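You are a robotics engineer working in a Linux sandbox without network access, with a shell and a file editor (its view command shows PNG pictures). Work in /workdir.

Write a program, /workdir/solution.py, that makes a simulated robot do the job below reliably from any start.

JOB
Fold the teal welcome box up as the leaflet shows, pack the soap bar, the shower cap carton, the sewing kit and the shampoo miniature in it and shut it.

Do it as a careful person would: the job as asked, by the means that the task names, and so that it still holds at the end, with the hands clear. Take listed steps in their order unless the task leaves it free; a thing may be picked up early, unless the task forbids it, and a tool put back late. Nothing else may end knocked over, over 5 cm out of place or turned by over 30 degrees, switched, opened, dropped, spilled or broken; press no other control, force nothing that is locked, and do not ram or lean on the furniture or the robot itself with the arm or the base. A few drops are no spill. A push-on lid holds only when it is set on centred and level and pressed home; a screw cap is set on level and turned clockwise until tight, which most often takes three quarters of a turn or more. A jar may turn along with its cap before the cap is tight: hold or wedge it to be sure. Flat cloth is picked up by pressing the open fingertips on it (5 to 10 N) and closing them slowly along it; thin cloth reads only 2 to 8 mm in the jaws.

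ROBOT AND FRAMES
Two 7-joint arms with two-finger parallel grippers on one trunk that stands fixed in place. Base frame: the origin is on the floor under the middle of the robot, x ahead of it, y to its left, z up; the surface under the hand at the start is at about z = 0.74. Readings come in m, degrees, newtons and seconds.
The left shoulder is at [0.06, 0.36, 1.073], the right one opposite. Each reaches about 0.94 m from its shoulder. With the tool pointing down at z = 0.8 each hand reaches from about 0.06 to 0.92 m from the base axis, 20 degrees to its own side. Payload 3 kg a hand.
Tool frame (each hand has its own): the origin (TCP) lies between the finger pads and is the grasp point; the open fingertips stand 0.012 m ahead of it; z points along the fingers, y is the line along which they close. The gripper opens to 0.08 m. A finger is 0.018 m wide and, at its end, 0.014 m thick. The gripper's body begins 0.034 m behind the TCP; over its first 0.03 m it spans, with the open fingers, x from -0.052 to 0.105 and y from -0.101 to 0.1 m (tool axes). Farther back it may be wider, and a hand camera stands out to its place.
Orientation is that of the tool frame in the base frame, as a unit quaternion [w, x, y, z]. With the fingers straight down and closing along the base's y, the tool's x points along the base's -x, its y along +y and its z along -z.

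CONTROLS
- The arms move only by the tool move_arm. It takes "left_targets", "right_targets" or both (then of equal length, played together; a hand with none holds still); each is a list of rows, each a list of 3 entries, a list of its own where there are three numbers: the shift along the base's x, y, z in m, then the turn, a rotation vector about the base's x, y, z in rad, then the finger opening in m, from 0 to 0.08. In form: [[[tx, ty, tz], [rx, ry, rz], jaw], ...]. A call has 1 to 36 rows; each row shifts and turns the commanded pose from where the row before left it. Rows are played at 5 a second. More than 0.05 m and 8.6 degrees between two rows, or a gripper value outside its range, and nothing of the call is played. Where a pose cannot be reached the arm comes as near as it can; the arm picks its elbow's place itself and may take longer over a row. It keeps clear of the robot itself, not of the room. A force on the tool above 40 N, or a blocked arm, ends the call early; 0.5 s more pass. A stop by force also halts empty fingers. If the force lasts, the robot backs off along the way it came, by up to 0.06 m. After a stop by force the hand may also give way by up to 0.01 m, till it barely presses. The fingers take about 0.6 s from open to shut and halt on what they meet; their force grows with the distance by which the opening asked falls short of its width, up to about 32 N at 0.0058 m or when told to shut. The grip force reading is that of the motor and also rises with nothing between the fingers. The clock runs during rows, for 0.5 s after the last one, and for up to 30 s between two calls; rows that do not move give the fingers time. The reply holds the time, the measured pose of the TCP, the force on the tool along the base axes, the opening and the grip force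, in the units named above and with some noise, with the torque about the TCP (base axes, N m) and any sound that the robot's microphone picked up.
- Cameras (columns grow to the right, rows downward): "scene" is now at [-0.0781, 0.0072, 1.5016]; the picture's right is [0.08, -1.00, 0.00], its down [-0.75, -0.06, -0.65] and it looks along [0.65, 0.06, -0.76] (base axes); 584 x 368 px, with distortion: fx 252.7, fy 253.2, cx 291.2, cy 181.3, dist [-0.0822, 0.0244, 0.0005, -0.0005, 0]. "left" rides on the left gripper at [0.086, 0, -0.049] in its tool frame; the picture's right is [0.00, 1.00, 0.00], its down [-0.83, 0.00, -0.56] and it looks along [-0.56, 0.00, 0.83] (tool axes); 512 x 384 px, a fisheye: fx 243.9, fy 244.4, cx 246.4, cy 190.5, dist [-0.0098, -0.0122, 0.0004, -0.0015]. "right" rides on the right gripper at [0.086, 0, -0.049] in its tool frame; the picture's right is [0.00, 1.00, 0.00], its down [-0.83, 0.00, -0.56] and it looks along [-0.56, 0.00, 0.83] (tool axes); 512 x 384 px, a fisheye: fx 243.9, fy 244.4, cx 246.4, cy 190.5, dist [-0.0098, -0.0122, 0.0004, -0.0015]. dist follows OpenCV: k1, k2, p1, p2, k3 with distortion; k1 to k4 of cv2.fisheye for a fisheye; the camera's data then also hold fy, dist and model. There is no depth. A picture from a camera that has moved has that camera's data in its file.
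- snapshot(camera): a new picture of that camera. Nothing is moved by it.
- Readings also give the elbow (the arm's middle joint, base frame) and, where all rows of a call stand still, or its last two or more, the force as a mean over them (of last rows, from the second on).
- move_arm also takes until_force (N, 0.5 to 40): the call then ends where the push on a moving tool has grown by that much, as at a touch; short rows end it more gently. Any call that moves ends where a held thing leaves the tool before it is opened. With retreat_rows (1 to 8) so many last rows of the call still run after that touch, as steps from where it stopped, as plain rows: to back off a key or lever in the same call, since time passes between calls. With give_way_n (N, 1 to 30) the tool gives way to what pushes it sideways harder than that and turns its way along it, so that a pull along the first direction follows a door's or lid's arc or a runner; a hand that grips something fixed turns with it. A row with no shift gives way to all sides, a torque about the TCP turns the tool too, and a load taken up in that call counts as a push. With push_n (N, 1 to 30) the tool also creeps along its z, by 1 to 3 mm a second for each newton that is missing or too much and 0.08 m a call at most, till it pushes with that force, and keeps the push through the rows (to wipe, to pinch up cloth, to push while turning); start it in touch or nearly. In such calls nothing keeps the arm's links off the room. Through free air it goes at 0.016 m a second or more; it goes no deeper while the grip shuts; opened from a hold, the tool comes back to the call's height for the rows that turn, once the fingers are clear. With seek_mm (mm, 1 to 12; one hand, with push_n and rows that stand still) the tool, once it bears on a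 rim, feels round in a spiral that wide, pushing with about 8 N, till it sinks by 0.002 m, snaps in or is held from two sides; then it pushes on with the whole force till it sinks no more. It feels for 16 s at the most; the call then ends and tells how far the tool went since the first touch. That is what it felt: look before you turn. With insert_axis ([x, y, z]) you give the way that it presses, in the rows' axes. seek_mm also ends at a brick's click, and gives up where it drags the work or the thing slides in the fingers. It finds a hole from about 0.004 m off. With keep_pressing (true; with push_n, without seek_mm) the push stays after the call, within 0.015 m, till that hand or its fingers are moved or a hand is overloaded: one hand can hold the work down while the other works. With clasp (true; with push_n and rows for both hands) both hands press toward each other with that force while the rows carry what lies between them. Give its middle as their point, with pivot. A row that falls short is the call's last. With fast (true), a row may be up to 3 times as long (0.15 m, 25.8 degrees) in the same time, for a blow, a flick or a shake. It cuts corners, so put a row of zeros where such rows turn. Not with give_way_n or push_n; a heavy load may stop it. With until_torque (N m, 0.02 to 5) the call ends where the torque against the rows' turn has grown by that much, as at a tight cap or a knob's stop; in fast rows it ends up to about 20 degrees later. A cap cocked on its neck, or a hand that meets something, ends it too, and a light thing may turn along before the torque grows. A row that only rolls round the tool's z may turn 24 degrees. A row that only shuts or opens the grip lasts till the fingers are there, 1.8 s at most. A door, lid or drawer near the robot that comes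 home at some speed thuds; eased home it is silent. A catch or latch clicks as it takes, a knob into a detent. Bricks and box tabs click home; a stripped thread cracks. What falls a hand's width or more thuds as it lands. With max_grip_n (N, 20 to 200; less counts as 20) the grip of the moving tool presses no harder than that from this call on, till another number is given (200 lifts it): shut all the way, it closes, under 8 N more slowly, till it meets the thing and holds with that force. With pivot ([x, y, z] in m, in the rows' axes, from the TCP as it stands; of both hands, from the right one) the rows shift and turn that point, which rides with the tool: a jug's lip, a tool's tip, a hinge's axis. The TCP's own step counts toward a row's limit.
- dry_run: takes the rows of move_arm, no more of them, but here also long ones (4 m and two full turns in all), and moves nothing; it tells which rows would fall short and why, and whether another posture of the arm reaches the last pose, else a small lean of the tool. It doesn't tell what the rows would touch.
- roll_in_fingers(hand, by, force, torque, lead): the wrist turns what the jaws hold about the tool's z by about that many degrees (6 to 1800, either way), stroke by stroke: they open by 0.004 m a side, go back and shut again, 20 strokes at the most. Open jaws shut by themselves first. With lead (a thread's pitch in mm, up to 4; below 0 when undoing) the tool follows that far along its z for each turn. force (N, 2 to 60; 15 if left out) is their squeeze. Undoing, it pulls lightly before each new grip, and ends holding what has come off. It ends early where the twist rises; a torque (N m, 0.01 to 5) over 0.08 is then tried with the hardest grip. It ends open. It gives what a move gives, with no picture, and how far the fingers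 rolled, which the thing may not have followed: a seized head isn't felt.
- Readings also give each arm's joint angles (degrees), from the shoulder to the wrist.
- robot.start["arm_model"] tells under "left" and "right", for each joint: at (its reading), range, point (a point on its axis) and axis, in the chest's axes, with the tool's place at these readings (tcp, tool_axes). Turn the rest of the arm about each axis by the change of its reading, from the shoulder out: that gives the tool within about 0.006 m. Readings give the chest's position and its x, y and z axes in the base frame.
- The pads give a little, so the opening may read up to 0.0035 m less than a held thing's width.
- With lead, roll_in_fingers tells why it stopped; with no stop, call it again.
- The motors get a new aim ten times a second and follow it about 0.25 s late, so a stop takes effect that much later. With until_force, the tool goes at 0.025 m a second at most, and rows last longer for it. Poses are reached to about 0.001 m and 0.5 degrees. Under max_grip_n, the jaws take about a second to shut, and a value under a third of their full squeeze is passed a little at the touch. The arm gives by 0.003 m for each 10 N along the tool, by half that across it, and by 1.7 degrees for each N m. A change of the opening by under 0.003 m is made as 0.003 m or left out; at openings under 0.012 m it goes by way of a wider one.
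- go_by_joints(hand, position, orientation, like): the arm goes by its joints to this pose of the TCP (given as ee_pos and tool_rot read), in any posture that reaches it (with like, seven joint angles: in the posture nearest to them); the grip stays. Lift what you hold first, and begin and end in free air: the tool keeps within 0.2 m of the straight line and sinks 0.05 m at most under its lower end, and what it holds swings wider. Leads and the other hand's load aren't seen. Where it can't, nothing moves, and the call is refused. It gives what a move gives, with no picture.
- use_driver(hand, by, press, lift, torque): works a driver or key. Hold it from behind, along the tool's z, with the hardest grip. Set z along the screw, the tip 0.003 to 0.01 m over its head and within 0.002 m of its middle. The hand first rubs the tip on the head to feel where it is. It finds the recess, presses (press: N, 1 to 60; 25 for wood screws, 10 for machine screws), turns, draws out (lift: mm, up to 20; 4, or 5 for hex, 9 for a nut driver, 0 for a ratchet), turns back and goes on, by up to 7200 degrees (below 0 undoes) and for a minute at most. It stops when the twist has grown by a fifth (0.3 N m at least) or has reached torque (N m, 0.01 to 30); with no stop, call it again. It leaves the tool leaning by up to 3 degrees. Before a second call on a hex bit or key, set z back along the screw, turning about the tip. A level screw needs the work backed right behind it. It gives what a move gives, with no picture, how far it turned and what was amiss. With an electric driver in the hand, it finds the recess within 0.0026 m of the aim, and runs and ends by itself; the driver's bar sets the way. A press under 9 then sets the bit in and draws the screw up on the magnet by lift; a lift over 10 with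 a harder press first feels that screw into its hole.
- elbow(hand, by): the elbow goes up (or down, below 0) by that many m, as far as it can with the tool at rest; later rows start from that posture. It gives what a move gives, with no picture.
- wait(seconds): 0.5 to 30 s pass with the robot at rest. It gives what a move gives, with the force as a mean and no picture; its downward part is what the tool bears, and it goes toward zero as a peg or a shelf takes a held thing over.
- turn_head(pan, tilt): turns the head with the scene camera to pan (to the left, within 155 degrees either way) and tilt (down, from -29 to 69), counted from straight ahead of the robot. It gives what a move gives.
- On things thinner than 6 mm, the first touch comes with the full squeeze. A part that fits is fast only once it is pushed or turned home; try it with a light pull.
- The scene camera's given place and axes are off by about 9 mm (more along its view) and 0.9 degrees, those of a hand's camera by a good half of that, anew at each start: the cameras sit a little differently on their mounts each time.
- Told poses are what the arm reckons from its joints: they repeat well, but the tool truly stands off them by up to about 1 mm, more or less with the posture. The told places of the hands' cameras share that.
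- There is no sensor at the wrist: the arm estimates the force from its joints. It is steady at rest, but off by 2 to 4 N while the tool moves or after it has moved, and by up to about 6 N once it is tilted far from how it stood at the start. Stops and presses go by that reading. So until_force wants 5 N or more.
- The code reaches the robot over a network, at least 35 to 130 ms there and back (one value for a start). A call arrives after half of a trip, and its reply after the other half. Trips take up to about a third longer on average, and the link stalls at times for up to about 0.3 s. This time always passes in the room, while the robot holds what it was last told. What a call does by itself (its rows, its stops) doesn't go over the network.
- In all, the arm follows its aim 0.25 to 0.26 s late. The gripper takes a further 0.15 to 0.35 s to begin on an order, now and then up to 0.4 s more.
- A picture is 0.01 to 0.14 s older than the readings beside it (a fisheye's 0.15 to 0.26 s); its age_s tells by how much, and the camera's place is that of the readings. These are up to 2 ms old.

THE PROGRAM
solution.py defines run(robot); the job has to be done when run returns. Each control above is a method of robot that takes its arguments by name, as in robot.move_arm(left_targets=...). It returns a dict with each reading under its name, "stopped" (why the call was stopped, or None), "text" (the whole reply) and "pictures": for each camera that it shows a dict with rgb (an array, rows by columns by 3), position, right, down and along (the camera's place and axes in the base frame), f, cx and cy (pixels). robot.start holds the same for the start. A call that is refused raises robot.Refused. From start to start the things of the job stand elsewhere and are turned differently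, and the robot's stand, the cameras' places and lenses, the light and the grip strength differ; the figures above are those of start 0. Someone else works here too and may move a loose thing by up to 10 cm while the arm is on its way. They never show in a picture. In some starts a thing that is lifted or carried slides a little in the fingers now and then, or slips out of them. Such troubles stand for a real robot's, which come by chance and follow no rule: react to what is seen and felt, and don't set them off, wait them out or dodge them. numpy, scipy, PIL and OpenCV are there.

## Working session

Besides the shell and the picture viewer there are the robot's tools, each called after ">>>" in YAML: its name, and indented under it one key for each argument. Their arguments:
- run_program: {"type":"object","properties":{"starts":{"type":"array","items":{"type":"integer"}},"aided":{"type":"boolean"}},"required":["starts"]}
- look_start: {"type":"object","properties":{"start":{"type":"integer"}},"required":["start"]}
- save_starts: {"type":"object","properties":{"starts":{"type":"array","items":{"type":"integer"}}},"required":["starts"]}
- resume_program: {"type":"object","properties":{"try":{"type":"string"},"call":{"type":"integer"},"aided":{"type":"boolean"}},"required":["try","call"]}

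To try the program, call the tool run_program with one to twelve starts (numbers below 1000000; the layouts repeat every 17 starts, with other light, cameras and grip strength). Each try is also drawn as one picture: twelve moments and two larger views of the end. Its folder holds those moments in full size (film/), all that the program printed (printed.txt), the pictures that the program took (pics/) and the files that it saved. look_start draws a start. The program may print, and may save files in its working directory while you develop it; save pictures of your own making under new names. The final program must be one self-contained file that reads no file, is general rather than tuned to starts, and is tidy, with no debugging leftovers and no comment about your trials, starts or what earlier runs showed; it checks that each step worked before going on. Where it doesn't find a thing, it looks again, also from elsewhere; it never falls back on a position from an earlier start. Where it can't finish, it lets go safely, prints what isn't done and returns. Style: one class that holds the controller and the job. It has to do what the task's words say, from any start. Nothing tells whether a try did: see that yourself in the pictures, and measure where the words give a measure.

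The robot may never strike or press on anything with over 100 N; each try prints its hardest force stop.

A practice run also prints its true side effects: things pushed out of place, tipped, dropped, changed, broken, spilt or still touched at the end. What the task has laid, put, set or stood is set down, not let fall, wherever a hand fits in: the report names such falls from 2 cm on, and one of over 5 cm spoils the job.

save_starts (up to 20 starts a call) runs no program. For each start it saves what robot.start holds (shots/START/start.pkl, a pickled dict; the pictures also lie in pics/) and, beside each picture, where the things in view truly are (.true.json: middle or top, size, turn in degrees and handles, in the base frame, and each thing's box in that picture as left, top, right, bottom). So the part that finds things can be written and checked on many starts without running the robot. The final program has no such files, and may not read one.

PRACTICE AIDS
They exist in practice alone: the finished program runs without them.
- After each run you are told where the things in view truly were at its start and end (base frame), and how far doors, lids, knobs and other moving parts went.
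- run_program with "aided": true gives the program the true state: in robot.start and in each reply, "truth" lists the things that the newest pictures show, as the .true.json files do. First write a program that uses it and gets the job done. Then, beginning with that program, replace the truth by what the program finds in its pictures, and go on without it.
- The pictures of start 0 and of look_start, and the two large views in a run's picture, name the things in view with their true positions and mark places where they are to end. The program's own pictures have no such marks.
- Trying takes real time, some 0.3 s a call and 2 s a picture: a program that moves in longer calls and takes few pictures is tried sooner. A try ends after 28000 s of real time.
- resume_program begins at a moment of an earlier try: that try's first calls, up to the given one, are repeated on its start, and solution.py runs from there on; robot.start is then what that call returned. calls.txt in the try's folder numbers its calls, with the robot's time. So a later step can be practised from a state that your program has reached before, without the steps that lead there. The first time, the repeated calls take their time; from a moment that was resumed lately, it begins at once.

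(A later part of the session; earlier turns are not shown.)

>>> run_program:
  starts: [34,35,37,38,39,40,41,45,46,47,49,50]
  aided: true

```text
start 34: the program ran to its end; ended at 1854 s after 1068 calls; force stops 1, the hardest at 40 N; side effects: none; picture: runs/080_start34/film.png
truly, at the start (base frame, m): teal welcome box middle [0.593, -0.138, 0.741], turned 149.0 degrees; soap bar middle [0.491, 0.291, 0.752], turned 42.0 degrees; teal welcome box inside top [0.592, -0.14, 0.743], turned 149.0 degrees; shower cap carton middle [0.565, 0.35, 0.752], turned 33.0 degrees; sewing kit middle [0.543, 0.226, 0.752], turned 35.0 degrees; shampoo miniature middle [0.616, 0.282, 0.752], turned 44.0 degrees; amenity tray middle [0.554, 0.287, 0.745], turned 38.0 degrees; teal welcome box back wall middle [0.552, -0.207, 0.741], turned to -0.0 degrees (shut 90.0, open 0.0); teal welcome box front wall middle [0.634, -0.07, 0.741], turned to -0.0 degrees (shut 90.0, open 0.0); teal welcome box left side middle [0.693, -0.199, 0.741], turned to 0.0 degrees (shut 90.0, open 0.0); teal welcome box left back ear middle [0.652, -0.266, 0.741], turned to 0.0 degrees (shut 90.0, open 0.0); teal welcome box wall top middle [0.646, -0.049, 0.741], turned to 0.0 degrees (shut 90.0, open 0.0); teal welcome box left front ear middle [0.735, -0.129, 0.741], turned to -0.0 degrees (shut 90.0, open 0.0); teal welcome box right side middle [0.492, -0.078, 0.741], turned to 0.0 degrees (shut 90.0, open 0.0); teal welcome box inner wall middle [0.658, -0.029, 0.741], turned to 0.0 degrees (shut 90.0, open 0.0); teal welcome box lid middle [0.513, -0.27, 0.741], turned to -0.0 degrees (shut 90.0, open 0.0)
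truly, at the end (base frame, m): teal welcome box middle [0.527, -0.178, 0.742], turned -161.0 degrees; soap bar middle [0.516, 0.273, 0.752], turned 41.0 degrees; teal welcome box inside top [0.527, -0.18, 0.743], turned -161.0 degrees; shower cap carton middle [0.565, 0.35, 0.752], turned 33.0 degrees; sewing kit middle [0.543, 0.224, 0.752], turned 35.0 degrees; shampoo miniature middle [0.617, 0.282, 0.752], turned 44.0 degrees; teal welcome box right lid wing middle [0.494, -0.356, 0.756], turned to 96.9 degrees (shut 90.0, open 0.0); teal welcome box lid flap middle [0.599, -0.383, 0.755], turned to 57.0 degrees (shut 90.0, open 0.0); teal welcome box lid middle [0.578, -0.324, 0.742], turned to 0.0 degrees (shut 90.0, open 0.0); teal welcome box right back ear middle [0.477, -0.258, 0.762], turned to 83.4 degrees (shut 90.0, open 0.0); amenity tray middle [0.554, 0.287, 0.745], turned 38.0 degrees; teal welcome box back wall middle [0.553, -0.254, 0.742], turned to -0.0 degrees (shut 90.0, open 0.0); teal welcome box right side middle [0.436, -0.21, 0.762], turned to 90.7 degrees (shut 90.0, open 0.0); teal welcome box left lid wing middle [0.664, -0.296, 0.756], turned to 96.7 degrees (shut 90.0, open 0.0); teal welcome box left back ear middle [0.615, -0.209, 0.762], turned to 85.2 degrees (shut 90.0, open 0.0); teal welcome box wall top middle [0.508, -0.126, 0.783], turned to 81.6 degrees (shut 90.0, open 0.0)
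truly, parts that move: teal welcome box back wall turns from 90 (shut) to 0 (open) degrees: -0 at the start, -0.5 to 2.4 on the way, -0 at the end; teal welcome box front wall turns from 90 (shut) to 0 (open) degrees: -0 at the start, -0 to 90.9 on the way, 89.3 at the end; teal welcome box left side turns from 90 (shut) to 0 (open) degrees: 0 at the start, 0 to 151.1 on the way, 90.6 at the end; teal welcome box left back ear turns from 90 (shut) to 0 (open) degrees: 0 at the start, -47.2 to 144.7 on the way, 85.2 at the end; teal welcome box wall top turns from 90 (shut) to 0 (open) degrees: 0 at the start, -0.2 to 98.7 on the way, 81.6 at the end; teal welcome box left front ear turns from 90 (shut) to 0 (open) degrees: -0 at the start, -47.2 to 148.1 on the way, 89.5 at the end; teal welcome box right side turns from 90 (shut) to 0 (open) degrees: 0 at the start, 0 to 154.6 on the way, 90.7 at the end; teal welcome box inner wall turns from 90 (shut) to 0 (open) degrees: 0 at the start, -1.2 to 100.6 on the way, 97.2 at the end

start 35: the program ran to its end; ended at 1493 s after 826 calls; force stops 1, the hardest at 40 N; side effects: none; picture: runs/080_start35/film.png
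truly, at the start (base frame, m): teal welcome box middle [0.646, -0.239, 0.741], turned 21.0 degrees; soap bar middle [0.66, 0.212, 0.752], turned 107.0 degrees; teal welcome box inside top [0.646, -0.238, 0.743], turned 21.0 degrees; shower cap carton middle [0.639, 0.303, 0.752], turned 98.0 degrees; sewing kit middle [0.742, 0.231, 0.752], turned 100.0 degrees; shampoo miniature middle [0.722, 0.321, 0.752], turned 109.0 degrees; teal welcome box lid middle [0.591, -0.095, 0.741], turned to -0.0 degrees (shut 90.0, open 0.0); teal welcome box back wall middle [0.618, -0.165, 0.741], turned to -0.0 degrees (shut 90.0, open 0.0); teal welcome box left lid wing middle [0.49, -0.131, 0.741], turned to 0.0 degrees (shut 90.0, open 0.0); teal welcome box left back ear middle [0.509, -0.207, 0.741], turned to 0.0 degrees (shut 90.0, open 0.0); teal welcome box lid flap middle [0.566, -0.03, 0.741], turned to -0.0 degrees (shut 90.0, open 0.0); teal welcome box left side middle [0.537, -0.281, 0.741], turned to 0.0 degrees (shut 90.0, open 0.0); teal welcome box right lid wing middle [0.69, -0.055, 0.741], turned to 0.0 degrees (shut 90.0, open 0.0); teal welcome box right back ear middle [0.727, -0.124, 0.741], turned to 0.0 degrees (shut 90.0, open 0.0); teal welcome box right side middle [0.756, -0.198, 0.741], turned to 0.0 degrees (shut 90.0, open 0.0); teal welcome box front wall middle [0.675, -0.314, 0.741], turned to -0.0 degrees (shut 90.0, open 0.0)
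truly, at the end (base frame, m): teal welcome box middle [0.546, -0.186, 0.741], turned -162.0 degrees; teal welcome box inside top [0.546, -0.187, 0.743], turned -162.0 degrees; teal welcome box back wall middle [0.564, -0.243, 0.762], turned to 86.9 degrees (shut 90.0, open 0.0); teal welcome box right side middle [0.454, -0.215, 0.762], turned to 90.4 degrees (shut 90.0, open 0.0); teal welcome box lid middle [0.548, -0.193, 0.783], turned to 92.8 degrees (shut 90.0, open 0.0); amenity tray middle [0.691, 0.267, 0.745], turned 103.0 degrees; teal welcome box wall top middle [0.529, -0.132, 0.783], turned to 83.8 degrees (shut 90.0, open 0.0); teal welcome box lid flap middle [0.531, -0.14, 0.767], turned to 85.5 degrees (shut 90.0, open 0.0); teal welcome box inner wall middle [0.53, -0.136, 0.763], turned to 96.1 degrees (shut 90.0, open 0.0); teal welcome box front wall middle [0.528, -0.129, 0.762], turned to 89.4 degrees (shut 90.0, open 0.0); teal welcome box left lid wing middle [0.634, -0.162, 0.768], turned to 94.4 degrees (shut 90.0, open 0.0)
truly, parts that move: teal welcome box lid turns from 90 (shut) to 0 (open) degrees: -0 at the start, -0 to 92.9 on the way, 92.8 at the end; teal welcome box back wall turns from 90 (shut) to 0 (open) degrees: -0 at the start, -0.9 to 90.6 on the way, 86.9 at the end; teal welcome box left lid wing turns from 90 (shut) to 0 (open) degrees: 0 at the start, 0 to 159.8 on the way, 94.4 at the end; teal welcome box left back ear turns from 90 (shut) to 0 (open) degrees: 0 at the start, -58.4 to 146.2 on the way, 89.4 at the end; teal welcome box lid flap turns from 90 (shut) to 0 (open) degrees: -0 at the start, -0 to 98.8 on the way, 85.5 at the end; teal welcome box left side turns from 90 (shut) to 0 (open) degrees: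 0 at the start, 0 to 154.3 on the way, 91.1 at the end; teal welcome box right lid wing turns from 90 (shut) to 0 (open) degrees: 0 at the start, 0 to 163.7 on the way, 96.6 at the end; teal welcome box right back ear turns from 90 (shut) to 0 (open) degrees: 0 at the start, -63.1 to 142.2 on the way, 89.3 at the end

start 37: the program ran to its end; ended at 1159 s after 647 calls; force stops 7, the hardest at 44 N; side effects: none; picture: runs/080_start37/film.png
truly, at the start (base frame, m): teal welcome box middle [0.417, -0.181, 0.741], turned 89.0 degrees; soap bar middle [0.442, 0.247, 0.752], turned 32.0 degrees; teal welcome box inside top [0.416, -0.181, 0.743], turned 89.0 degrees; shower cap carton middle [0.525, 0.292, 0.752], turned 23.0 degrees; sewing kit middle [0.483, 0.173, 0.752], turned 25.0 degrees; shampoo miniature middle [0.564, 0.217, 0.752], turned 34.0 degrees; teal welcome box inner wall middle [0.544, -0.184, 0.741], turned to 0.0 degrees (shut 90.0, open 0.0); teal welcome box wall top middle [0.521, -0.183, 0.741], turned to 0.0 degrees (shut 90.0, open 0.0); teal welcome box front wall middle [0.497, -0.183, 0.741], turned to 0.0 degrees (shut 90.0, open 0.0); teal welcome box right front ear middle [0.501, -0.066, 0.741], turned to 0.0 degrees (shut 90.0, open 0.0); box leaflet middle [0.847, -0.099, 0.873], turned -100.0 degrees; amenity tray middle [0.504, 0.232, 0.745], turned 28.0 degrees; teal welcome box left front ear middle [0.497, -0.3, 0.741], turned to 0.0 degrees (shut 90.0, open 0.0); teal welcome box right side middle [0.42, -0.064, 0.741], turned to -0.0 degrees (shut 90.0, open 0.0); teal welcome box left side middle [0.415, -0.298, 0.741], turned to -0.0 degrees (shut 90.0, open 0.0); teal welcome box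 back wall middle [0.338, -0.18, 0.741], turned to 0.0 degrees (shut 90.0, open 0.0)
truly, at the end (base frame, m): teal welcome box middle [0.525, -0.223, 0.742], turned -161.0 degrees; soap bar middle [0.442, 0.247, 0.752], turned 32.0 degrees; teal welcome box inside top [0.525, -0.225, 0.743], turned -161.0 degrees; shower cap carton middle [0.525, 0.292, 0.752], turned 23.0 degrees; sewing kit middle [0.483, 0.173, 0.752], turned 25.0 degrees; shampoo miniature middle [0.564, 0.217, 0.752], turned 34.0 degrees; teal welcome box right lid wing middle [0.476, -0.406, 0.742], turned to 0.1 degrees (shut 90.0, open 0.0); teal welcome box lid flap middle [0.599, -0.435, 0.742], turned to 0.2 degrees (shut 90.0, open 0.0); teal welcome box right back ear middle [0.475, -0.302, 0.762], turned to 84.2 degrees (shut 90.0, open 0.0); teal welcome box lid middle [0.576, -0.369, 0.742], turned to 0.0 degrees (shut 90.0, open 0.0); teal welcome box back wall middle [0.551, -0.298, 0.742], turned to -0.0 degrees (shut 90.0, open 0.0); teal welcome box right side middle [0.433, -0.255, 0.762], turned to 89.9 degrees (shut 90.0, open 0.0); amenity tray middle [0.504, 0.232, 0.745], turned 28.0 degrees; teal welcome box left lid wing middle [0.677, -0.335, 0.742], turned to 0.2 degrees (shut 90.0, open 0.0); teal welcome box left back ear middle [0.613, -0.254, 0.762], turned to 82.6 degrees (shut 90.0, open 0.0); teal welcome box right front ear middle [0.439, -0.192, 0.762], turned to 86.0 degrees (shut 90.0, open 0.0)
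truly, parts that move: teal welcome box inner wall turns from 90 (shut) to 0 (open) degrees: 0 at the start, -1.5 to 107.6 on the way, 39.4 at the end; teal welcome box wall top turns from 90 (shut) to 0 (open) degrees: 0 at the start, -0.2 to 98.6 on the way, 58.5 at the end; teal welcome box front wall turns from 90 (shut) to 0 (open) degrees: 0 at the start, -0.2 to 91 on the way, 29.3 at the end; teal welcome box right front ear turns from 90 (shut) to 0 (open) degrees: 0 at the start, -59.5 to 145.1 on the way, 86 at the end; teal welcome box left front ear turns from 90 (shut) to 0 (open) degrees: 0 at the start, -57.1 to 148.1 on the way, 87.9 at the end; teal welcome box right side turns from 90 (shut) to 0 (open) degrees: -0 at the start, -0 to 154.6 on the way, 89.9 at the end; teal welcome box left side turns from 90 (shut) to 0 (open) degrees: -0 at the start, -0 to 153.9 on the way, 89.5 at the end; teal welcome box back wall turns from 90 (shut) to 0 (open) degrees: 0 at the start, -1 to 1.4 on the way, -0 at the end

start 38: the program ran to its end; ended at 1491 s after 837 calls; force stops 0; side effects: none; picture: runs/080_start38/film.png
truly, at the start (base frame, m): teal welcome box middle [0.496, -0.241, 0.741], turned -175.0 degrees; soap bar middle [0.632, 0.102, 0.752], turned 163.0 degrees; teal welcome box inside top [0.496, -0.242, 0.743], turned -175.0 degrees; shower cap carton middle [0.544, 0.136, 0.752], turned 154.0 degrees; sewing kit middle [0.662, 0.181, 0.752], turned 156.0 degrees; shampoo miniature middle [0.576, 0.214, 0.752], turned 165.0 degrees; teal welcome box left side middle [0.612, -0.23, 0.741], turned to 0.0 degrees (shut 90.0, open 0.0); teal welcome box left front ear middle [0.604, -0.149, 0.741],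 turned to -0.0 degrees (shut 90.0, open 0.0); teal welcome box left back ear middle [0.619, -0.309, 0.741], turned to 0.0 degrees (shut 90.0, open 0.0); teal welcome box front wall middle [0.488, -0.161, 0.741], turned to -0.0 degrees (shut 90.0, open 0.0); box leaflet middle [0.91, -0.265, 0.873], turned -88.0 degrees; teal welcome box wall top middle [0.486, -0.137, 0.741], turned to 0.0 degrees (shut 90.0, open 0.0); teal welcome box inner wall middle [0.484, -0.114, 0.741], turned to 0.0 degrees (shut 90.0, open 0.0); teal welcome box left lid wing middle [0.617, -0.387, 0.741], turned to 0.0 degrees (shut 90.0, open 0.0); teal welcome box back wall middle [0.503, -0.32, 0.741], turned to -0.0 degrees (shut 90.0, open 0.0); amenity tray middle [0.604, 0.158, 0.745], turned 159.0 degrees
truly, at the end (base frame, m): teal welcome box middle [0.541, -0.167, 0.741], turned -161.0 degrees; teal welcome box inside top [0.542, -0.169, 0.743], turned -161.0 degrees; teal welcome box back wall middle [0.561, -0.224, 0.762], turned to 86.9 degrees (shut 90.0, open 0.0); teal welcome box right side middle [0.45, -0.199, 0.762], turned to 90.9 degrees (shut 90.0, open 0.0); teal welcome box lid middle [0.543, -0.174, 0.783], turned to 92.9 degrees (shut 90.0, open 0.0); teal welcome box wall top middle [0.523, -0.114, 0.783], turned to 86.1 degrees (shut 90.0, open 0.0); teal welcome box lid flap middle [0.525, -0.122, 0.767], turned to 86.2 degrees (shut 90.0, open 0.0)
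truly, parts that move: teal welcome box left side turns from 90 (shut) to 0 (open) degrees: 0 at the start, 0 to 154.3 on the way, 91 at the end; teal welcome box left front ear turns from 90 (shut) to 0 (open) degrees: -0 at the start, -58.6 to 143.7 on the way, 89.5 at the end; teal welcome box left back ear turns from 90 (shut) to 0 (open) degrees: 0 at the start, -58.6 to 145.6 on the way, 89.4 at the end; teal welcome box front wall turns from 90 (shut) to 0 (open) degrees: -0 at the start, -0 to 91 on the way, 89.3 at the end; teal welcome box wall top turns from 90 (shut) to 0 (open) degrees: 0 at the start, -0.2 to 98.6 on the way, 86.1 at the end; teal welcome box inner wall turns from 90 (shut) to 0 (open) degrees: 0 at the start, -1.3 to 108.8 on the way, 93 at the end; teal welcome box left lid wing turns from 90 (shut) to 0 (open) degrees: 0 at the start, 0 to 163 on the way, 96.2 at the end; teal welcome box back wall turns from 90 (shut) to 0 (open) degrees: -0 at the start, -0.8 to 90.6 on the way, 86.9 at the end

start 39: the program ran to its end; ended at 1601 s after 885 calls; force stops 1, the hardest at 40 N; side effects: none; picture: runs/080_start39/film.png
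truly, at the start (base frame, m): teal welcome box middle [0.605, -0.351, 0.741], turned -9.0 degrees; soap bar middle [0.594, 0.169, 0.752], turned -49.0 degrees; teal welcome box inside top [0.605, -0.349, 0.743], turned -9.0 degrees; shower cap carton middle [0.651, 0.094, 0.752], turned -58.0 degrees; sewing kit middle [0.527, 0.118, 0.752], turned -56.0 degrees; shampoo miniature middle [0.582, 0.044, 0.752], turned -47.0 degrees; teal welcome box left side middle [0.49, -0.332, 0.741], turned to 0.0 degrees (shut 90.0, open 0.0); amenity tray middle [0.589, 0.106, 0.745], turned -53.0 degrees; teal welcome box left front ear middle [0.477, -0.412, 0.741], turned to -0.0 degrees (shut 90.0, open 0.0); teal welcome box left back ear middle [0.503, -0.254, 0.741], turned to 0.0 degrees (shut 90.0, open 0.0); teal welcome box front wall middle [0.592, -0.43, 0.741], turned to -0.0 degrees (shut 90.0, open 0.0); teal welcome box wall top middle [0.588, -0.453, 0.741], turned to 0.0 degrees (shut 90.0, open 0.0); teal welcome box back wall middle [0.618, -0.272, 0.741], turned to -0.0 degrees (shut 90.0, open 0.0); teal welcome box inner wall middle [0.585, -0.476, 0.741], turned to 0.0 degrees (shut 90.0, open 0.0); teal welcome box left lid wing middle [0.525, -0.179, 0.741], turned to 0.0 degrees (shut 90.0, open 0.0); teal welcome box lid middle [0.63, -0.199, 0.741], turned to -0.0 degrees (shut 90.0, open 0.0)
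truly, at the end (base frame, m): teal welcome box middle [0.519, -0.169, 0.741], turned -162.0 degrees; teal welcome box inside top [0.52, -0.171, 0.743], turned -162.0 degrees; teal welcome box back wall middle [0.538, -0.227, 0.762], turned to 86.9 degrees (shut 90.0, open 0.0); teal welcome box right lid wing middle [0.434, -0.203, 0.768], turned to 94.4 degrees (shut 90.0, open 0.0); teal welcome box right side middle [0.428, -0.2, 0.762], turned to 90.0 degrees (shut 90.0, open 0.0); teal welcome box lid middle [0.521, -0.176, 0.782], turned to 93.1 degrees (shut 90.0, open 0.0); teal welcome box wall top middle [0.501, -0.116, 0.783], turned to 90.4 degrees (shut 90.0, open 0.0); teal welcome box lid flap middle [0.504, -0.124, 0.766], turned to 86.2 degrees (shut 90.0, open 0.0); teal welcome box inner wall middle [0.502, -0.12, 0.762], turned to 88.6 degrees (shut 90.0, open 0.0)
truly, parts that move: teal welcome box left side turns from 90 (shut) to 0 (open) degrees: 0 at the start, 0 to 152.5 on the way, 90.3 at the end; teal welcome box left front ear turns from 90 (shut) to 0 (open) degrees: -0 at the start, -52.6 to 150.7 on the way, 89.5 at the end; teal welcome box left back ear turns from 90 (shut) to 0 (open) degrees: 0 at the start, -52.6 to 142.1 on the way, 89.3 at the end; teal welcome box front wall turns from 90 (shut) to 0 (open) degrees: -0 at the start, -0.3 to 90.9 on the way, 89.3 at the end; teal welcome box wall top turns from 90 (shut) to 0 (open) degrees: 0 at the start, -0.2 to 97.9 on the way, 90.4 at the end; teal welcome box back wall turns from 90 (shut) to 0 (open) degrees: -0 at the start, -0.9 to 90.6 on the way, 86.9 at the end; teal welcome box inner wall turns from 90 (shut) to 0 (open) degrees: 0 at the start, -1.4 to 106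 on the way, 88.6 at the end; teal welcome box left lid wing turns from 90 (shut) to 0 (open) degrees: 0 at the start, 0 to 161.9 on the way, 94.6 at the end

start 40: the program ran to its end; ended at 1734 s after 970 calls; force stops 4, the hardest at 41 N; side effects: none; picture: runs/080_start40/film.png
truly, at the start (base frame, m): teal welcome box middle [0.572, -0.337, 0.741], turned -147.0 degrees; soap bar middle [0.609, 0.032, 0.752], turned -156.0 degrees; teal welcome box inside top [0.573, -0.338, 0.743], turned -147.0 degrees; shower cap carton middle [0.521, -0.001, 0.752], turned -165.0 degrees; sewing kit middle [0.58, 0.111, 0.752], turned -163.0 degrees; shampoo miniature middle [0.493, 0.08, 0.752], turned -154.0 degrees; teal welcome box front wall middle [0.529, -0.27, 0.741], turned to -0.0 degrees (shut 90.0, open 0.0); teal welcome box wall top middle [0.516, -0.25, 0.741], turned to 0.0 degrees (shut 90.0, open 0.0); teal welcome box inner wall middle [0.503, -0.23, 0.741], turned to 0.0 degrees (shut 90.0, open 0.0); teal welcome box right front ear middle [0.43, -0.331, 0.741], turned to -0.0 degrees (shut 90.0, open 0.0); teal welcome box right side middle [0.473, -0.4, 0.741], turned to 0.0 degrees (shut 90.0, open 0.0); teal welcome box left front ear middle [0.627, -0.205, 0.741], turned to -0.0 degrees (shut 90.0, open 0.0); teal welcome box back wall middle [0.615, -0.404, 0.741], turned to -0.0 degrees (shut 90.0, open 0.0); teal welcome box left side middle [0.671, -0.274, 0.741], turned to 0.0 degrees (shut 90.0, open 0.0); teal welcome box right back ear middle [0.516, -0.466, 0.741], turned to 0.0 degrees (shut 90.0, open 0.0); teal welcome box left back ear middle [0.713, -0.341, 0.741], turned to 0.0 degrees (shut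 90.0, open 0.0)
truly, at the end (base frame, m): teal welcome box middle [0.502, -0.206, 0.741], turned -160.0 degrees; teal welcome box inside top [0.503, -0.207, 0.743], turned -160.0 degrees; teal welcome box back wall middle [0.523, -0.262, 0.762], turned to 86.9 degrees (shut 90.0, open 0.0); teal welcome box right lid wing middle [0.419, -0.241, 0.768], turned to 95.5 degrees (shut 90.0, open 0.0); teal welcome box right side middle [0.411, -0.238, 0.762], turned to 90.0 degrees (shut 90.0, open 0.0); teal welcome box lid middle [0.505, -0.212, 0.783], turned to 92.8 degrees (shut 90.0, open 0.0); teal welcome box wall top middle [0.483, -0.153, 0.783], turned to 85.1 degrees (shut 90.0, open 0.0); teal welcome box lid flap middle [0.486, -0.161, 0.767], turned to 86.2 degrees (shut 90.0, open 0.0); teal welcome box left lid wing middle [0.588, -0.18, 0.768], turned to 99.6 degrees (shut 90.0, open 0.0); teal welcome box inner wall middle [0.485, -0.156, 0.763], turned to 94.1 degrees (shut 90.0, open 0.0); teal welcome box front wall middle [0.482, -0.15, 0.762], turned to 89.3 degrees (shut 90.0, open 0.0); teal welcome box left side middle [0.593, -0.173, 0.762], turned to 90.2 degrees (shut 90.0, open 0.0)
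truly, parts that move: teal welcome box front wall turns from 90 (shut) to 0 (open) degrees: -0 at the start, -0 to 90.7 on the way, 89.3 at the end; teal welcome box wall top turns from 90 (shut) to 0 (open) degrees: 0 at the start, -0.2 to 98 on the way, 85.1 at the end; teal welcome box inner wall turns from 90 (shut) to 0 (open) degrees: 0 at the start, 0 to 108.8 on the way, 94.1 at the end; teal welcome box right front ear turns from 90 (shut) to 0 (open) degrees: -0 at the start, -59.3 to 148.4 on the way, 89.5 at the end; teal welcome box right side turns from 90 (shut) to 0 (open) degrees: 0 at the start, 0 to 154.5 on the way, 90 at the end; teal welcome box left front ear turns from 90 (shut) to 0 (open) degrees: -0 at the start, -53 to 144.9 on the way, 89.5 at the end; teal welcome box back wall turns from 90 (shut) to 0 (open) degrees: -0 at the start, -0.5 to 90.6 on the way, 86.9 at the end; teal welcome box left side turns from 90 (shut) to 0 (open) degrees: 0 at the start, 0 to 152.7 on the way, 90.2 at the end

start 41: the program ran to its end; ended at 1617 s after 907 calls; force stops 2, the hardest at 40 N; side effects: none; picture: runs/080_start41/film.png
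truly, at the start (base frame, m): teal welcome box middle [0.565, -0.285, 0.741], turned -159.0 degrees; soap bar middle [0.578, 0.155, 0.752], turned -54.0 degrees; teal welcome box inside top [0.565, -0.287, 0.743], turned -159.0 degrees; shower cap carton middle [0.628, 0.076, 0.752], turned -63.0 degrees; sewing kit middle [0.507, 0.111, 0.752], turned -61.0 degrees; shampoo miniature middle [0.555, 0.032, 0.752], turned -52.0 degrees; teal welcome box back wall middle [0.594, -0.359, 0.741], turned to -0.0 degrees (shut 90.0, open 0.0); teal welcome box left side middle [0.674, -0.243, 0.741], turned to 0.0 degrees (shut 90.0, open 0.0); teal welcome box left back ear middle [0.702, -0.316, 0.741], turned to 0.0 degrees (shut 90.0, open 0.0); teal welcome box front wall middle [0.536, -0.211, 0.741], turned to -0.0 degrees (shut 90.0, open 0.0); teal welcome box lid middle [0.621, -0.429, 0.741], turned to -0.0 degrees (shut 90.0, open 0.0); teal welcome box left lid wing middle [0.721, -0.392, 0.741], turned to 0.0 degrees (shut 90.0, open 0.0); teal welcome box left front ear middle [0.644, -0.167, 0.741], turned to -0.0 degrees (shut 90.0, open 0.0); teal welcome box wall top middle [0.527, -0.189, 0.741], turned to 0.0 degrees (shut 90.0, open 0.0); teal welcome box right side middle [0.456, -0.328, 0.741], turned to 0.0 degrees (shut 90.0, open 0.0); teal welcome box right back ear middle [0.484, -0.401, 0.741], turned to 0.0 degrees (shut 90.0, open 0.0)
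truly, at the end (base frame, m): teal welcome box middle [0.541, -0.186, 0.741], turned -159.0 degrees; teal welcome box inside top [0.541, -0.187, 0.743], turned -159.0 degrees; teal welcome box right lid wing middle [0.458, -0.222, 0.768], turned to 95.2 degrees (shut 90.0, open 0.0); teal welcome box right side middle [0.451, -0.22, 0.762], turned to 90.1 degrees (shut 90.0, open 0.0); teal welcome box back wall middle [0.562, -0.242, 0.762], turned to 86.9 degrees (shut 90.0, open 0.0); teal welcome box lid middle [0.543, -0.192, 0.783], turned to 92.7 degrees (shut 90.0, open 0.0); teal welcome box wall top middle [0.521, -0.133, 0.783], turned to 81.8 degrees (shut 90.0, open 0.0); teal welcome box lid flap middle [0.524, -0.141, 0.767], turned to 84.9 degrees (shut 90.0, open 0.0); teal welcome box inner wall middle [0.522, -0.136, 0.763], turned to 98.7 degrees (shut 90.0, open 0.0); teal welcome box front wall middle [0.52, -0.13, 0.762], turned to 89.5 degrees (shut 90.0, open 0.0); teal welcome box left lid wing middle [0.627, -0.158, 0.768], turned to 95.2 degrees (shut 90.0, open 0.0)
truly, parts that move: teal welcome box back wall turns from 90 (shut) to 0 (open) degrees: -0 at the start, -0.3 to 90.6 on the way, 86.9 at the end; teal welcome box left side turns from 90 (shut) to 0 (open) degrees: 0 at the start, 0 to 156.5 on the way, 90.8 at the end; teal welcome box left back ear turns from 90 (shut) to 0 (open) degrees: 0 at the start, -65.7 to 144.5 on the way, 89.3 at the end; teal welcome box front wall turns from 90 (shut) to 0 (open) degrees: -0 at the start, -0 to 90.7 on the way, 89.5 at the end; teal welcome box lid turns from 90 (shut) to 0 (open) degrees: -0 at the start, -0 to 92.8 on the way, 92.7 at the end; teal welcome box left lid wing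 turns from 90 (shut) to 0 (open) degrees: 0 at the start, 0 to 161.5 on the way, 95.2 at the end; teal welcome box left front ear turns from 90 (shut) to 0 (open) degrees: -0 at the start, -65.8 to 142.8 on the way, 89.5 at the end; teal welcome box wall top turns from 90 (shut) to 0 (open) degrees: 0 at the start, -0.2 to 98.6 on the way, 81.8 at the end

start 45: the program ran to its end; ended at 1216 s after 731 calls; force stops 12, the hardest at 45 N; side effects: none; picture: runs/080_start45/film.png
truly, at the start (base frame, m): teal welcome box middle [0.532, -0.109, 0.741], turned -110.0 degrees; soap bar middle [0.65, 0.173, 0.752], turned -166.0 degrees; teal welcome box inside top [0.534, -0.11, 0.743], turned -110.0 degrees; shower cap carton middle [0.557, 0.155, 0.752], turned -175.0 degrees; sewing kit middle [0.634, 0.255, 0.752], turned -173.0 degrees; shampoo miniature middle [0.543, 0.239, 0.752], turned -164.0 degrees; teal welcome box right lid wing middle [0.643, -0.263, 0.741], turned to 0.0 degrees (shut 90.0, open 0.0); teal welcome box lid middle [0.677, -0.162, 0.741], turned to -0.0 degrees (shut 90.0, open 0.0); teal welcome box back wall middle [0.607, -0.137, 0.741], turned to -0.0 degrees (shut 90.0, open 0.0); teal welcome box right back ear middle [0.567, -0.246, 0.741], turned to 0.0 degrees (shut 90.0, open 0.0); teal welcome box lid flap middle [0.743, -0.186, 0.741], turned to -0.0 degrees (shut 90.0, open 0.0); teal welcome box right side middle [0.492, -0.22, 0.741], turned to 0.0 degrees (shut 90.0, open 0.0); teal welcome box left lid wing middle [0.716, -0.062, 0.741], turned to 0.0 degrees (shut 90.0, open 0.0); teal welcome box left back ear middle [0.646, -0.026, 0.741], turned to 0.0 degrees (shut 90.0, open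 0.0); teal welcome box left side middle [0.572, 0.001, 0.741], turned to 0.0 degrees (shut 90.0, open 0.0); box leaflet middle [0.936, -0.156, 0.873], turned -92.0 degrees
truly, at the end (base frame, m): teal welcome box middle [0.585, -0.333, 0.742], turned -160.0 degrees; soap bar middle [0.65, 0.173, 0.752], turned -166.0 degrees; teal welcome box inside top [0.586, -0.335, 0.743], turned -160.0 degrees; shower cap carton middle [0.557, 0.155, 0.752], turned -175.0 degrees; sewing kit middle [0.634, 0.255, 0.752], turned -173.0 degrees; shampoo miniature middle [0.543, 0.239, 0.752], turned -164.0 degrees; teal welcome box right back ear middle [0.537, -0.413, 0.762], turned to 83.3 degrees (shut 90.0, open 0.0); teal welcome box right lid wing middle [0.539, -0.517, 0.742], turned to 0.2 degrees (shut 90.0, open 0.0); teal welcome box right side middle [0.495, -0.367, 0.762], turned to 90.3 degrees (shut 90.0, open 0.0); teal welcome box right front ear middle [0.499, -0.304, 0.762], turned to 86.1 degrees (shut 90.0, open 0.0); teal welcome box lid middle [0.639, -0.478, 0.742], turned to 0.1 degrees (shut 90.0, open 0.0); teal welcome box back wall middle [0.613, -0.408, 0.742], turned to -0.1 degrees (shut 90.0, open 0.0); teal welcome box lid flap middle [0.663, -0.544, 0.742], turned to 0.6 degrees (shut 90.0, open 0.0); teal welcome box inner wall middle [0.556, -0.253, 0.792], turned to 22.7 degrees (shut 90.0, open 0.0); teal welcome box left back ear middle [0.674, -0.362, 0.762], turned to 85.9 degrees (shut 90.0, open 0.0); teal welcome box wall top middle [0.553, -0.247, 0.77], turned to 48.0 degrees (shut 90.0, open 0.0)
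truly, parts that move: teal welcome box right lid wing turns from 90 (shut) to 0 (open) degrees: 0 at the start, 0 to 0.2 on the way, 0.2 at the end; teal welcome box lid turns from 90 (shut) to 0 (open) degrees: -0 at the start, -0 to 0.3 on the way, 0.1 at the end; teal welcome box back wall turns from 90 (shut) to 0 (open) degrees: -0 at the start, -1.5 to 2 on the way, -0.1 at the end; teal welcome box right back ear turns from 90 (shut) to 0 (open) degrees: 0 at the start, -60.6 to 141.8 on the way, 83.3 at the end; teal welcome box lid flap turns from 90 (shut) to 0 (open) degrees: -0 at the start, -0 to 0.6 on the way, 0.6 at the end; teal welcome box right side turns from 90 (shut) to 0 (open) degrees: 0 at the start, 0 to 154.9 on the way, 90.3 at the end; teal welcome box left lid wing turns from 90 (shut) to 0 (open) degrees: 0 at the start, 0 to 0.3 on the way, 0.3 at the end; teal welcome box left back ear turns from 90 (shut) to 0 (open) degrees: 0 at the start, -52.4 to 146.2 on the way, 85.9 at the end

start 46: the program ran to its end; ended at 1834 s after 1110 calls; force stops 0; side effects: none; picture: runs/080_start46/film.png
truly, at the start (base frame, m): teal welcome box middle [0.598, -0.271, 0.742], turned -42.0 degrees; soap bar middle [0.651, 0.206, 0.752], turned -94.0 degrees; teal welcome box inside top [0.599, -0.27, 0.743], turned -42.0 degrees; shower cap carton middle [0.639, 0.112, 0.752], turned -103.0 degrees; sewing kit middle [0.568, 0.216, 0.752], turned -101.0 degrees; shampoo miniature middle [0.555, 0.125, 0.752], turned -92.0 degrees; teal welcome box left side middle [0.511, -0.192, 0.742], turned to 0.0 degrees (shut 90.0, open 0.0); teal welcome box left front ear middle [0.456, -0.252, 0.742], turned to -0.0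 degrees (shut 90.0, open 0.0); teal welcome box left back ear middle [0.565, -0.134, 0.741], turned to 0.0 degrees (shut 90.0, open 0.0); teal welcome box front wall middle [0.544, -0.33, 0.742], turned to -0.0 degrees (shut 90.0, open 0.0); teal welcome box back wall middle [0.651, -0.212, 0.741], turned to 0.0 degrees (shut 90.0, open 0.0); teal welcome box wall top middle [0.528, -0.348, 0.742], turned to 0.0 degrees (shut 90.0, open 0.0); teal welcome box inner wall middle [0.512, -0.365, 0.742], turned to 0.0 degrees (shut 90.0, open 0.0); teal welcome box left lid wing middle [0.624, -0.083, 0.742], turned to 0.0 degrees (shut 90.0, open 0.0); teal welcome box lid middle [0.702, -0.157, 0.742], turned to 0.0 degrees (shut 90.0, open 0.0); teal welcome box right side middle [0.684, -0.35, 0.742], turned to 0.0 degrees (shut 90.0, open 0.0)
truly, at the end (base frame, m): teal welcome box middle [0.532, -0.168, 0.742], turned -162.0 degrees; soap bar middle [0.627, 0.224, 0.752], turned -93.0 degrees; teal welcome box inside top [0.533, -0.17, 0.743], turned -162.0 degrees; shower cap carton middle [0.639, 0.112, 0.752], turned -103.0 degrees; sewing kit middle [0.566, 0.216, 0.752], turned -101.0 degrees; shampoo miniature middle [0.555, 0.125, 0.752], turned -92.0 degrees; teal welcome box right lid wing middle [0.494, -0.345, 0.756], turned to 97.2 degrees (shut 90.0, open 0.0); teal welcome box lid flap middle [0.598, -0.375, 0.755], turned to 56.3 degrees (shut 90.0, open 0.0); teal welcome box lid middle [0.579, -0.315, 0.742], turned to 0.0 degrees (shut 90.0, open 0.0); teal welcome box right back ear middle [0.48, -0.245, 0.762], turned to 85.1 degrees (shut 90.0, open 0.0); teal welcome box back wall middle [0.556, -0.244, 0.742], turned to -0.0 degrees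 (shut 90.0, open 0.0); teal welcome box left lid wing middle [0.666, -0.29, 0.756], turned to 96.1 degrees (shut 90.0, open 0.0); teal welcome box right side middle [0.44, -0.197, 0.762], turned to 90.5 degrees (shut 90.0, open 0.0); teal welcome box left back ear middle [0.619, -0.201, 0.762], turned to 85.5 degrees (shut 90.0, open 0.0); teal welcome box wall top middle [0.515, -0.115, 0.783], turned to 79.4 degrees (shut 90.0, open 0.0); amenity tray middle [0.603, 0.165, 0.745], turned -98.0 degrees
truly, parts that move: teal welcome box left side turns from 90 (shut) to 0 (open) degrees: 0 at the start, 0 to 152.9 on the way, 90.5 at the end; teal welcome box left front ear turns from 90 (shut) to 0 (open) degrees: -0 at the start, -53.8 to 148.7 on the way, 89.5 at the end; teal welcome box left back ear turns from 90 (shut) to 0 (open) degrees: 0 at the start, -53.7 to 144.7 on the way, 85.5 at the end; teal welcome box front wall turns from 90 (shut) to 0 (open) degrees: -0 at the start, -0.5 to 90.9 on the way, 89.4 at the end; teal welcome box back wall turns from 90 (shut) to 0 (open) degrees: 0 at the start, -0.6 to 1 on the way, -0 at the end; teal welcome box wall top turns from 90 (shut) to 0 (open) degrees: 0 at the start, -0.2 to 98.5 on the way, 79.4 at the end; teal welcome box inner wall turns from 90 (shut) to 0 (open) degrees: 0 at the start, -1.2 to 109 on the way, 99.4 at the end; teal welcome box left lid wing turns from 90 (shut) to 0 (open) degrees: 0 at the start, 0 to 160.9 on the way, 96.1 at the end

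start 47: the program ran to its end; ended at 1608 s after 901 calls; force stops 0; side effects: none; picture: runs/080_start47/film.png
truly, at the start (base frame, m): teal welcome box middle [0.552, -0.327, 0.741], turned -31.0 degrees; soap bar middle [0.668, 0.08, 0.752], turned -127.0 degrees; teal welcome box inside top [0.553, -0.325, 0.743], turned -31.0 degrees; shower cap carton middle [0.608, 0.008, 0.752], turned -136.0 degrees; sewing kit middle [0.604, 0.134, 0.752], turned -134.0 degrees; shampoo miniature middle [0.544, 0.064, 0.752], turned -125.0 degrees; teal welcome box left side middle [0.452, -0.267, 0.741], turned to 0.0 degrees (shut 90.0, open 0.0); teal welcome box left front ear middle [0.41, -0.337, 0.741], turned to -0.0 degrees (shut 90.0, open 0.0); teal welcome box front wall middle [0.512, -0.395, 0.741], turned to -0.0 degrees (shut 90.0, open 0.0); teal welcome box left back ear middle [0.492, -0.199, 0.741], turned to 0.0 degrees (shut 90.0, open 0.0); teal welcome box wall top middle [0.5, -0.416, 0.741], turned to 0.0 degrees (shut 90.0, open 0.0); teal welcome box back wall middle [0.593, -0.258, 0.741], turned to -0.0 degrees (shut 90.0, open 0.0); teal welcome box inner wall middle [0.488, -0.436, 0.741], turned to 0.0 degrees (shut 90.0, open 0.0); teal welcome box left lid wing middle [0.54, -0.137, 0.741], turned to 0.0 degrees (shut 90.0, open 0.0); amenity tray middle [0.606, 0.071, 0.745], turned -131.0 degrees; teal welcome box lid middle [0.631, -0.194, 0.741], turned to -0.0 degrees (shut 90.0, open 0.0)
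truly, at the end (base frame, m): teal welcome box middle [0.522, -0.167, 0.741], turned -162.0 degrees; teal welcome box inside top [0.522, -0.168, 0.743], turned -162.0 degrees; teal welcome box back wall middle [0.54, -0.224, 0.762], turned to 86.9 degrees (shut 90.0, open 0.0); teal welcome box right lid wing middle [0.436, -0.199, 0.768], turned to 93.8 degrees (shut 90.0, open 0.0); teal welcome box right side middle [0.429, -0.196, 0.762], turned to 89.1 degrees (shut 90.0, open 0.0); teal welcome box lid middle [0.524, -0.174, 0.782], turned to 93.1 degrees (shut 90.0, open 0.0); teal welcome box wall top middle [0.505, -0.113, 0.783], turned to 89.6 degrees (shut 90.0, open 0.0); teal welcome box lid flap middle [0.507, -0.121, 0.766], turned to 86.2 degrees (shut 90.0, open 0.0)
truly, parts that move: teal welcome box left side turns from 90 (shut) to 0 (open) degrees: 0 at the start, 0 to 152.9 on the way, 90.6 at the end; teal welcome box left front ear turns from 90 (shut) to 0 (open) degrees: -0 at the start, -53.7 to 143.7 on the way, 89.5 at the end; teal welcome box front wall turns from 90 (shut) to 0 (open) degrees: -0 at the start, -0.1 to 90.7 on the way, 89.3 at the end; teal welcome box left back ear turns from 90 (shut) to 0 (open) degrees: 0 at the start, -53.6 to 146.9 on the way, 89.3 at the end; teal welcome box wall top turns from 90 (shut) to 0 (open) degrees: 0 at the start, -0.2 to 98.9 on the way, 89.6 at the end; teal welcome box back wall turns from 90 (shut) to 0 (open) degrees: -0 at the start, -0.2 to 90.6 on the way, 86.9 at the end; teal welcome box inner wall turns from 90 (shut) to 0 (open) degrees: 0 at the start, -1.3 to 100.2 on the way, 89.5 at the end; teal welcome box left lid wing turns from 90 (shut) to 0 (open) degrees: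 0 at the start, 0 to 161 on the way, 95.1 at the end

start 49: the program ran to its end; ended at 1280 s after 720 calls; force stops 9, the hardest at 44 N; side effects: welcome box inner is still touched; picture: runs/080_start49/film.png
truly, at the start (base frame, m): teal welcome box middle [0.485, -0.092, 0.741], turned -88.0 degrees; soap bar middle [0.447, 0.3, 0.752], turned -28.0 degrees; teal welcome box inside top [0.486, -0.091, 0.743], turned -88.0 degrees; shower cap carton middle [0.528, 0.252, 0.752], turned -37.0 degrees; sewing kit middle [0.404, 0.228, 0.752], turned -35.0 degrees; shampoo miniature middle [0.482, 0.18, 0.752], turned -26.0 degrees; amenity tray middle [0.465, 0.24, 0.745], turned -32.0 degrees; teal welcome box right lid wing middle [0.645, -0.193, 0.741], turned to 0.0 degrees (shut 90.0, open 0.0); teal welcome box lid middle [0.639, -0.087, 0.741], turned to -0.0 degrees (shut 90.0, open 0.0); teal welcome box lid flap middle [0.709, -0.084, 0.741], turned to -0.0 degrees (shut 90.0, open 0.0); box leaflet middle [0.886, -0.028, 0.873], turned -80.0 degrees; teal welcome box back wall middle [0.564, -0.089, 0.741], turned to -0.0 degrees (shut 90.0, open 0.0); teal welcome box right back ear middle [0.567, -0.206, 0.741], turned to 0.0 degrees (shut 90.0, open 0.0); teal welcome box left lid wing middle [0.638, 0.02, 0.741], turned to 0.0 degrees (shut 90.0, open 0.0); teal welcome box right side middle [0.488, -0.209, 0.741], turned to 0.0 degrees (shut 90.0, open 0.0); teal welcome box left back ear middle [0.56, 0.028, 0.741], turned to 0.0 degrees (shut 90.0, open 0.0)
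truly, at the end (base frame, m): teal welcome box middle [0.421, 0.501, 0.899], turned 97.0 degrees; soap bar middle [0.447, 0.3, 0.752], turned -28.0 degrees; teal welcome box inside top [0.418, 0.501, 0.899], turned 97.0 degrees; shower cap carton middle [0.528, 0.252, 0.752], turned -37.0 degrees; sewing kit middle [0.404, 0.228, 0.752], turned -35.0 degrees; shampoo miniature middle [0.482, 0.18, 0.752], turned -26.0 degrees; teal welcome box wall top middle [0.446, 0.505, 0.99], turned to 47.0 degrees (shut 90.0, open 0.0); teal welcome box front wall middle [0.451, 0.506, 0.968], turned to 42.1 degrees (shut 90.0, open 0.0); teal welcome box inner wall middle [0.423, 0.503, 0.99], turned to 43.1 degrees (shut 90.0, open 0.0); teal welcome box right front ear middle [0.428, 0.574, 0.957], turned to 85.9 degrees (shut 90.0, open 0.0); teal welcome box left front ear middle [0.445, 0.434, 0.959], turned to 87.0 degrees (shut 90.0, open 0.0); teal welcome box right side middle [0.392, 0.595, 0.909], turned to 89.8 degrees (shut 90.0, open 0.0); teal welcome box left side middle [0.415, 0.404, 0.912], turned to 90.8 degrees (shut 90.0, open 0.0); teal welcome box right back ear middle [0.362, 0.567, 0.862], turned to 84.9 degrees (shut 90.0, open 0.0); teal welcome box left back ear middle [0.38, 0.422, 0.864], turned to 83.2 degrees (shut 90.0, open 0.0); teal welcome box back wall middle [0.375, 0.494, 0.834], turned to 0.8 degrees (shut 90.0, open 0.0)
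truly, parts that move: teal welcome box right lid wing turns from 90 (shut) to 0 (open) degrees: 0 at the start, 0 to 0.1 on the way, 0.1 at the end; teal welcome box lid turns from 90 (shut) to 0 (open) degrees: -0 at the start, -0 to 1.2 on the way, 1.1 at the end; teal welcome box lid flap turns from 90 (shut) to 0 (open) degrees: -0 at the start, -0 to 1.4 on the way, 1.4 at the end; teal welcome box back wall turns from 90 (shut) to 0 (open) degrees: -0 at the start, -0.8 to 2.5 on the way, 0.8 at the end; teal welcome box right back ear turns from 90 (shut) to 0 (open) degrees: 0 at the start, -57.6 to 144.3 on the way, 84.9 at the end; teal welcome box left lid wing turns from 90 (shut) to 0 (open) degrees: 0 at the start, 0 to 0.1 on the way, 0.1 at the end; teal welcome box right side turns from 90 (shut) to 0 (open) degrees: 0 at the start, 0 to 154 on the way, 89.8 at the end; teal welcome box left back ear turns from 90 (shut) to 0 (open) degrees: 0 at the start, -60.3 to 141.8 on the way, 83.2 at the end

start 50: the program ran to its end; ended at 1553 s after 859 calls; force stops 0; side effects: none; picture: runs/080_start50/film.png
truly, at the start (base frame, m): teal welcome box middle [0.417, -0.292, 0.741], turned -151.0 degrees; soap bar middle [0.509, 0.055, 0.752], turned 101.0 degrees; teal welcome box inside top [0.418, -0.294, 0.743], turned -151.0 degrees; shower cap carton middle [0.496, 0.148, 0.752], turned 92.0 degrees; sewing kit middle [0.592, 0.066, 0.752], turned 94.0 degrees; shampoo miniature middle [0.581, 0.157, 0.752], turned 103.0 degrees; teal welcome box left back ear middle [0.558, -0.304, 0.741], turned to 0.0 degrees (shut 90.0, open 0.0); teal welcome box left lid wing middle [0.587, -0.377, 0.741], turned to 0.0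 degrees (shut 90.0, open 0.0); teal welcome box left side middle [0.519, -0.235, 0.741], turned to 0.0 degrees (shut 90.0, open 0.0); teal welcome box back wall middle [0.456, -0.362, 0.741], turned to -0.0 degrees (shut 90.0, open 0.0); teal welcome box lid middle [0.492, -0.427, 0.741], turned to -0.0 degrees (shut 90.0, open 0.0); teal welcome box left front ear middle [0.48, -0.164, 0.741], turned to -0.0 degrees (shut 90.0, open 0.0); box leaflet middle [0.842, -0.211, 0.873], turned -101.0 degrees; teal welcome box lid flap middle [0.527, -0.488, 0.741], turned to -0.0 degrees (shut 90.0, open 0.0); teal welcome box front wall middle [0.378, -0.222, 0.741], turned to -0.0 degrees (shut 90.0, open 0.0); teal welcome box wall top middle [0.367, -0.202, 0.741], turned to 0.0 degrees (shut 90.0, open 0.0)
truly, at the end (base frame, m): teal welcome box middle [0.504, -0.163, 0.741], turned -162.0 degrees; teal welcome box inside top [0.505, -0.164, 0.743], turned -162.0 degrees; teal welcome box back wall middle [0.523, -0.22, 0.762], turned to 86.9 degrees (shut 90.0, open 0.0); teal welcome box right side middle [0.413, -0.192, 0.762], turned to 91.1 degrees (shut 90.0, open 0.0); teal welcome box lid middle [0.506, -0.169, 0.782], turned to 93.1 degrees (shut 90.0, open 0.0); plant bay light switch middle [0.81, -0.755, 1.084], turned to 18.0 degrees (shut 0.0, open 18.0); teal welcome box wall top middle [0.487, -0.109, 0.783], turned to 89.6 degrees (shut 90.0, open 0.0); teal welcome box lid flap middle [0.489, -0.117, 0.766], turned to 86.2 degrees (shut 90.0, open 0.0)
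truly, parts that move: teal welcome box left back ear turns from 90 (shut) to 0 (open) degrees: 0 at the start, -61.5 to 143.1 on the way, 89.3 at the end; teal welcome box left lid wing turns from 90 (shut) to 0 (open) degrees: 0 at the start, 0 to 162.1 on the way, 95.5 at the end; teal welcome box left side turns from 90 (shut) to 0 (open) degrees: 0 at the start, 0 to 155.2 on the way, 90.6 at the end; teal welcome box back wall turns from 90 (shut) to 0 (open) degrees: -0 at the start, -0.6 to 90.6 on the way, 86.9 at the end; teal welcome box lid turns from 90 (shut) to 0 (open) degrees: -0 at the start, -0 to 93.1 on the way, 93.1 at the end; teal welcome box left front ear turns from 90 (shut) to 0 (open) degrees: -0 at the start, -61.5 to 146.6 on the way, 89.5 at the end; teal welcome box lid flap turns from 90 (shut) to 0 (open) degrees: -0 at the start, -0 to 97.1 on the way, 86.2 at the end; teal welcome box front wall turns from 90 (shut) to 0 (open) degrees: -0 at the start, -0 to 90.8 on the way, 89.3 at the end
```

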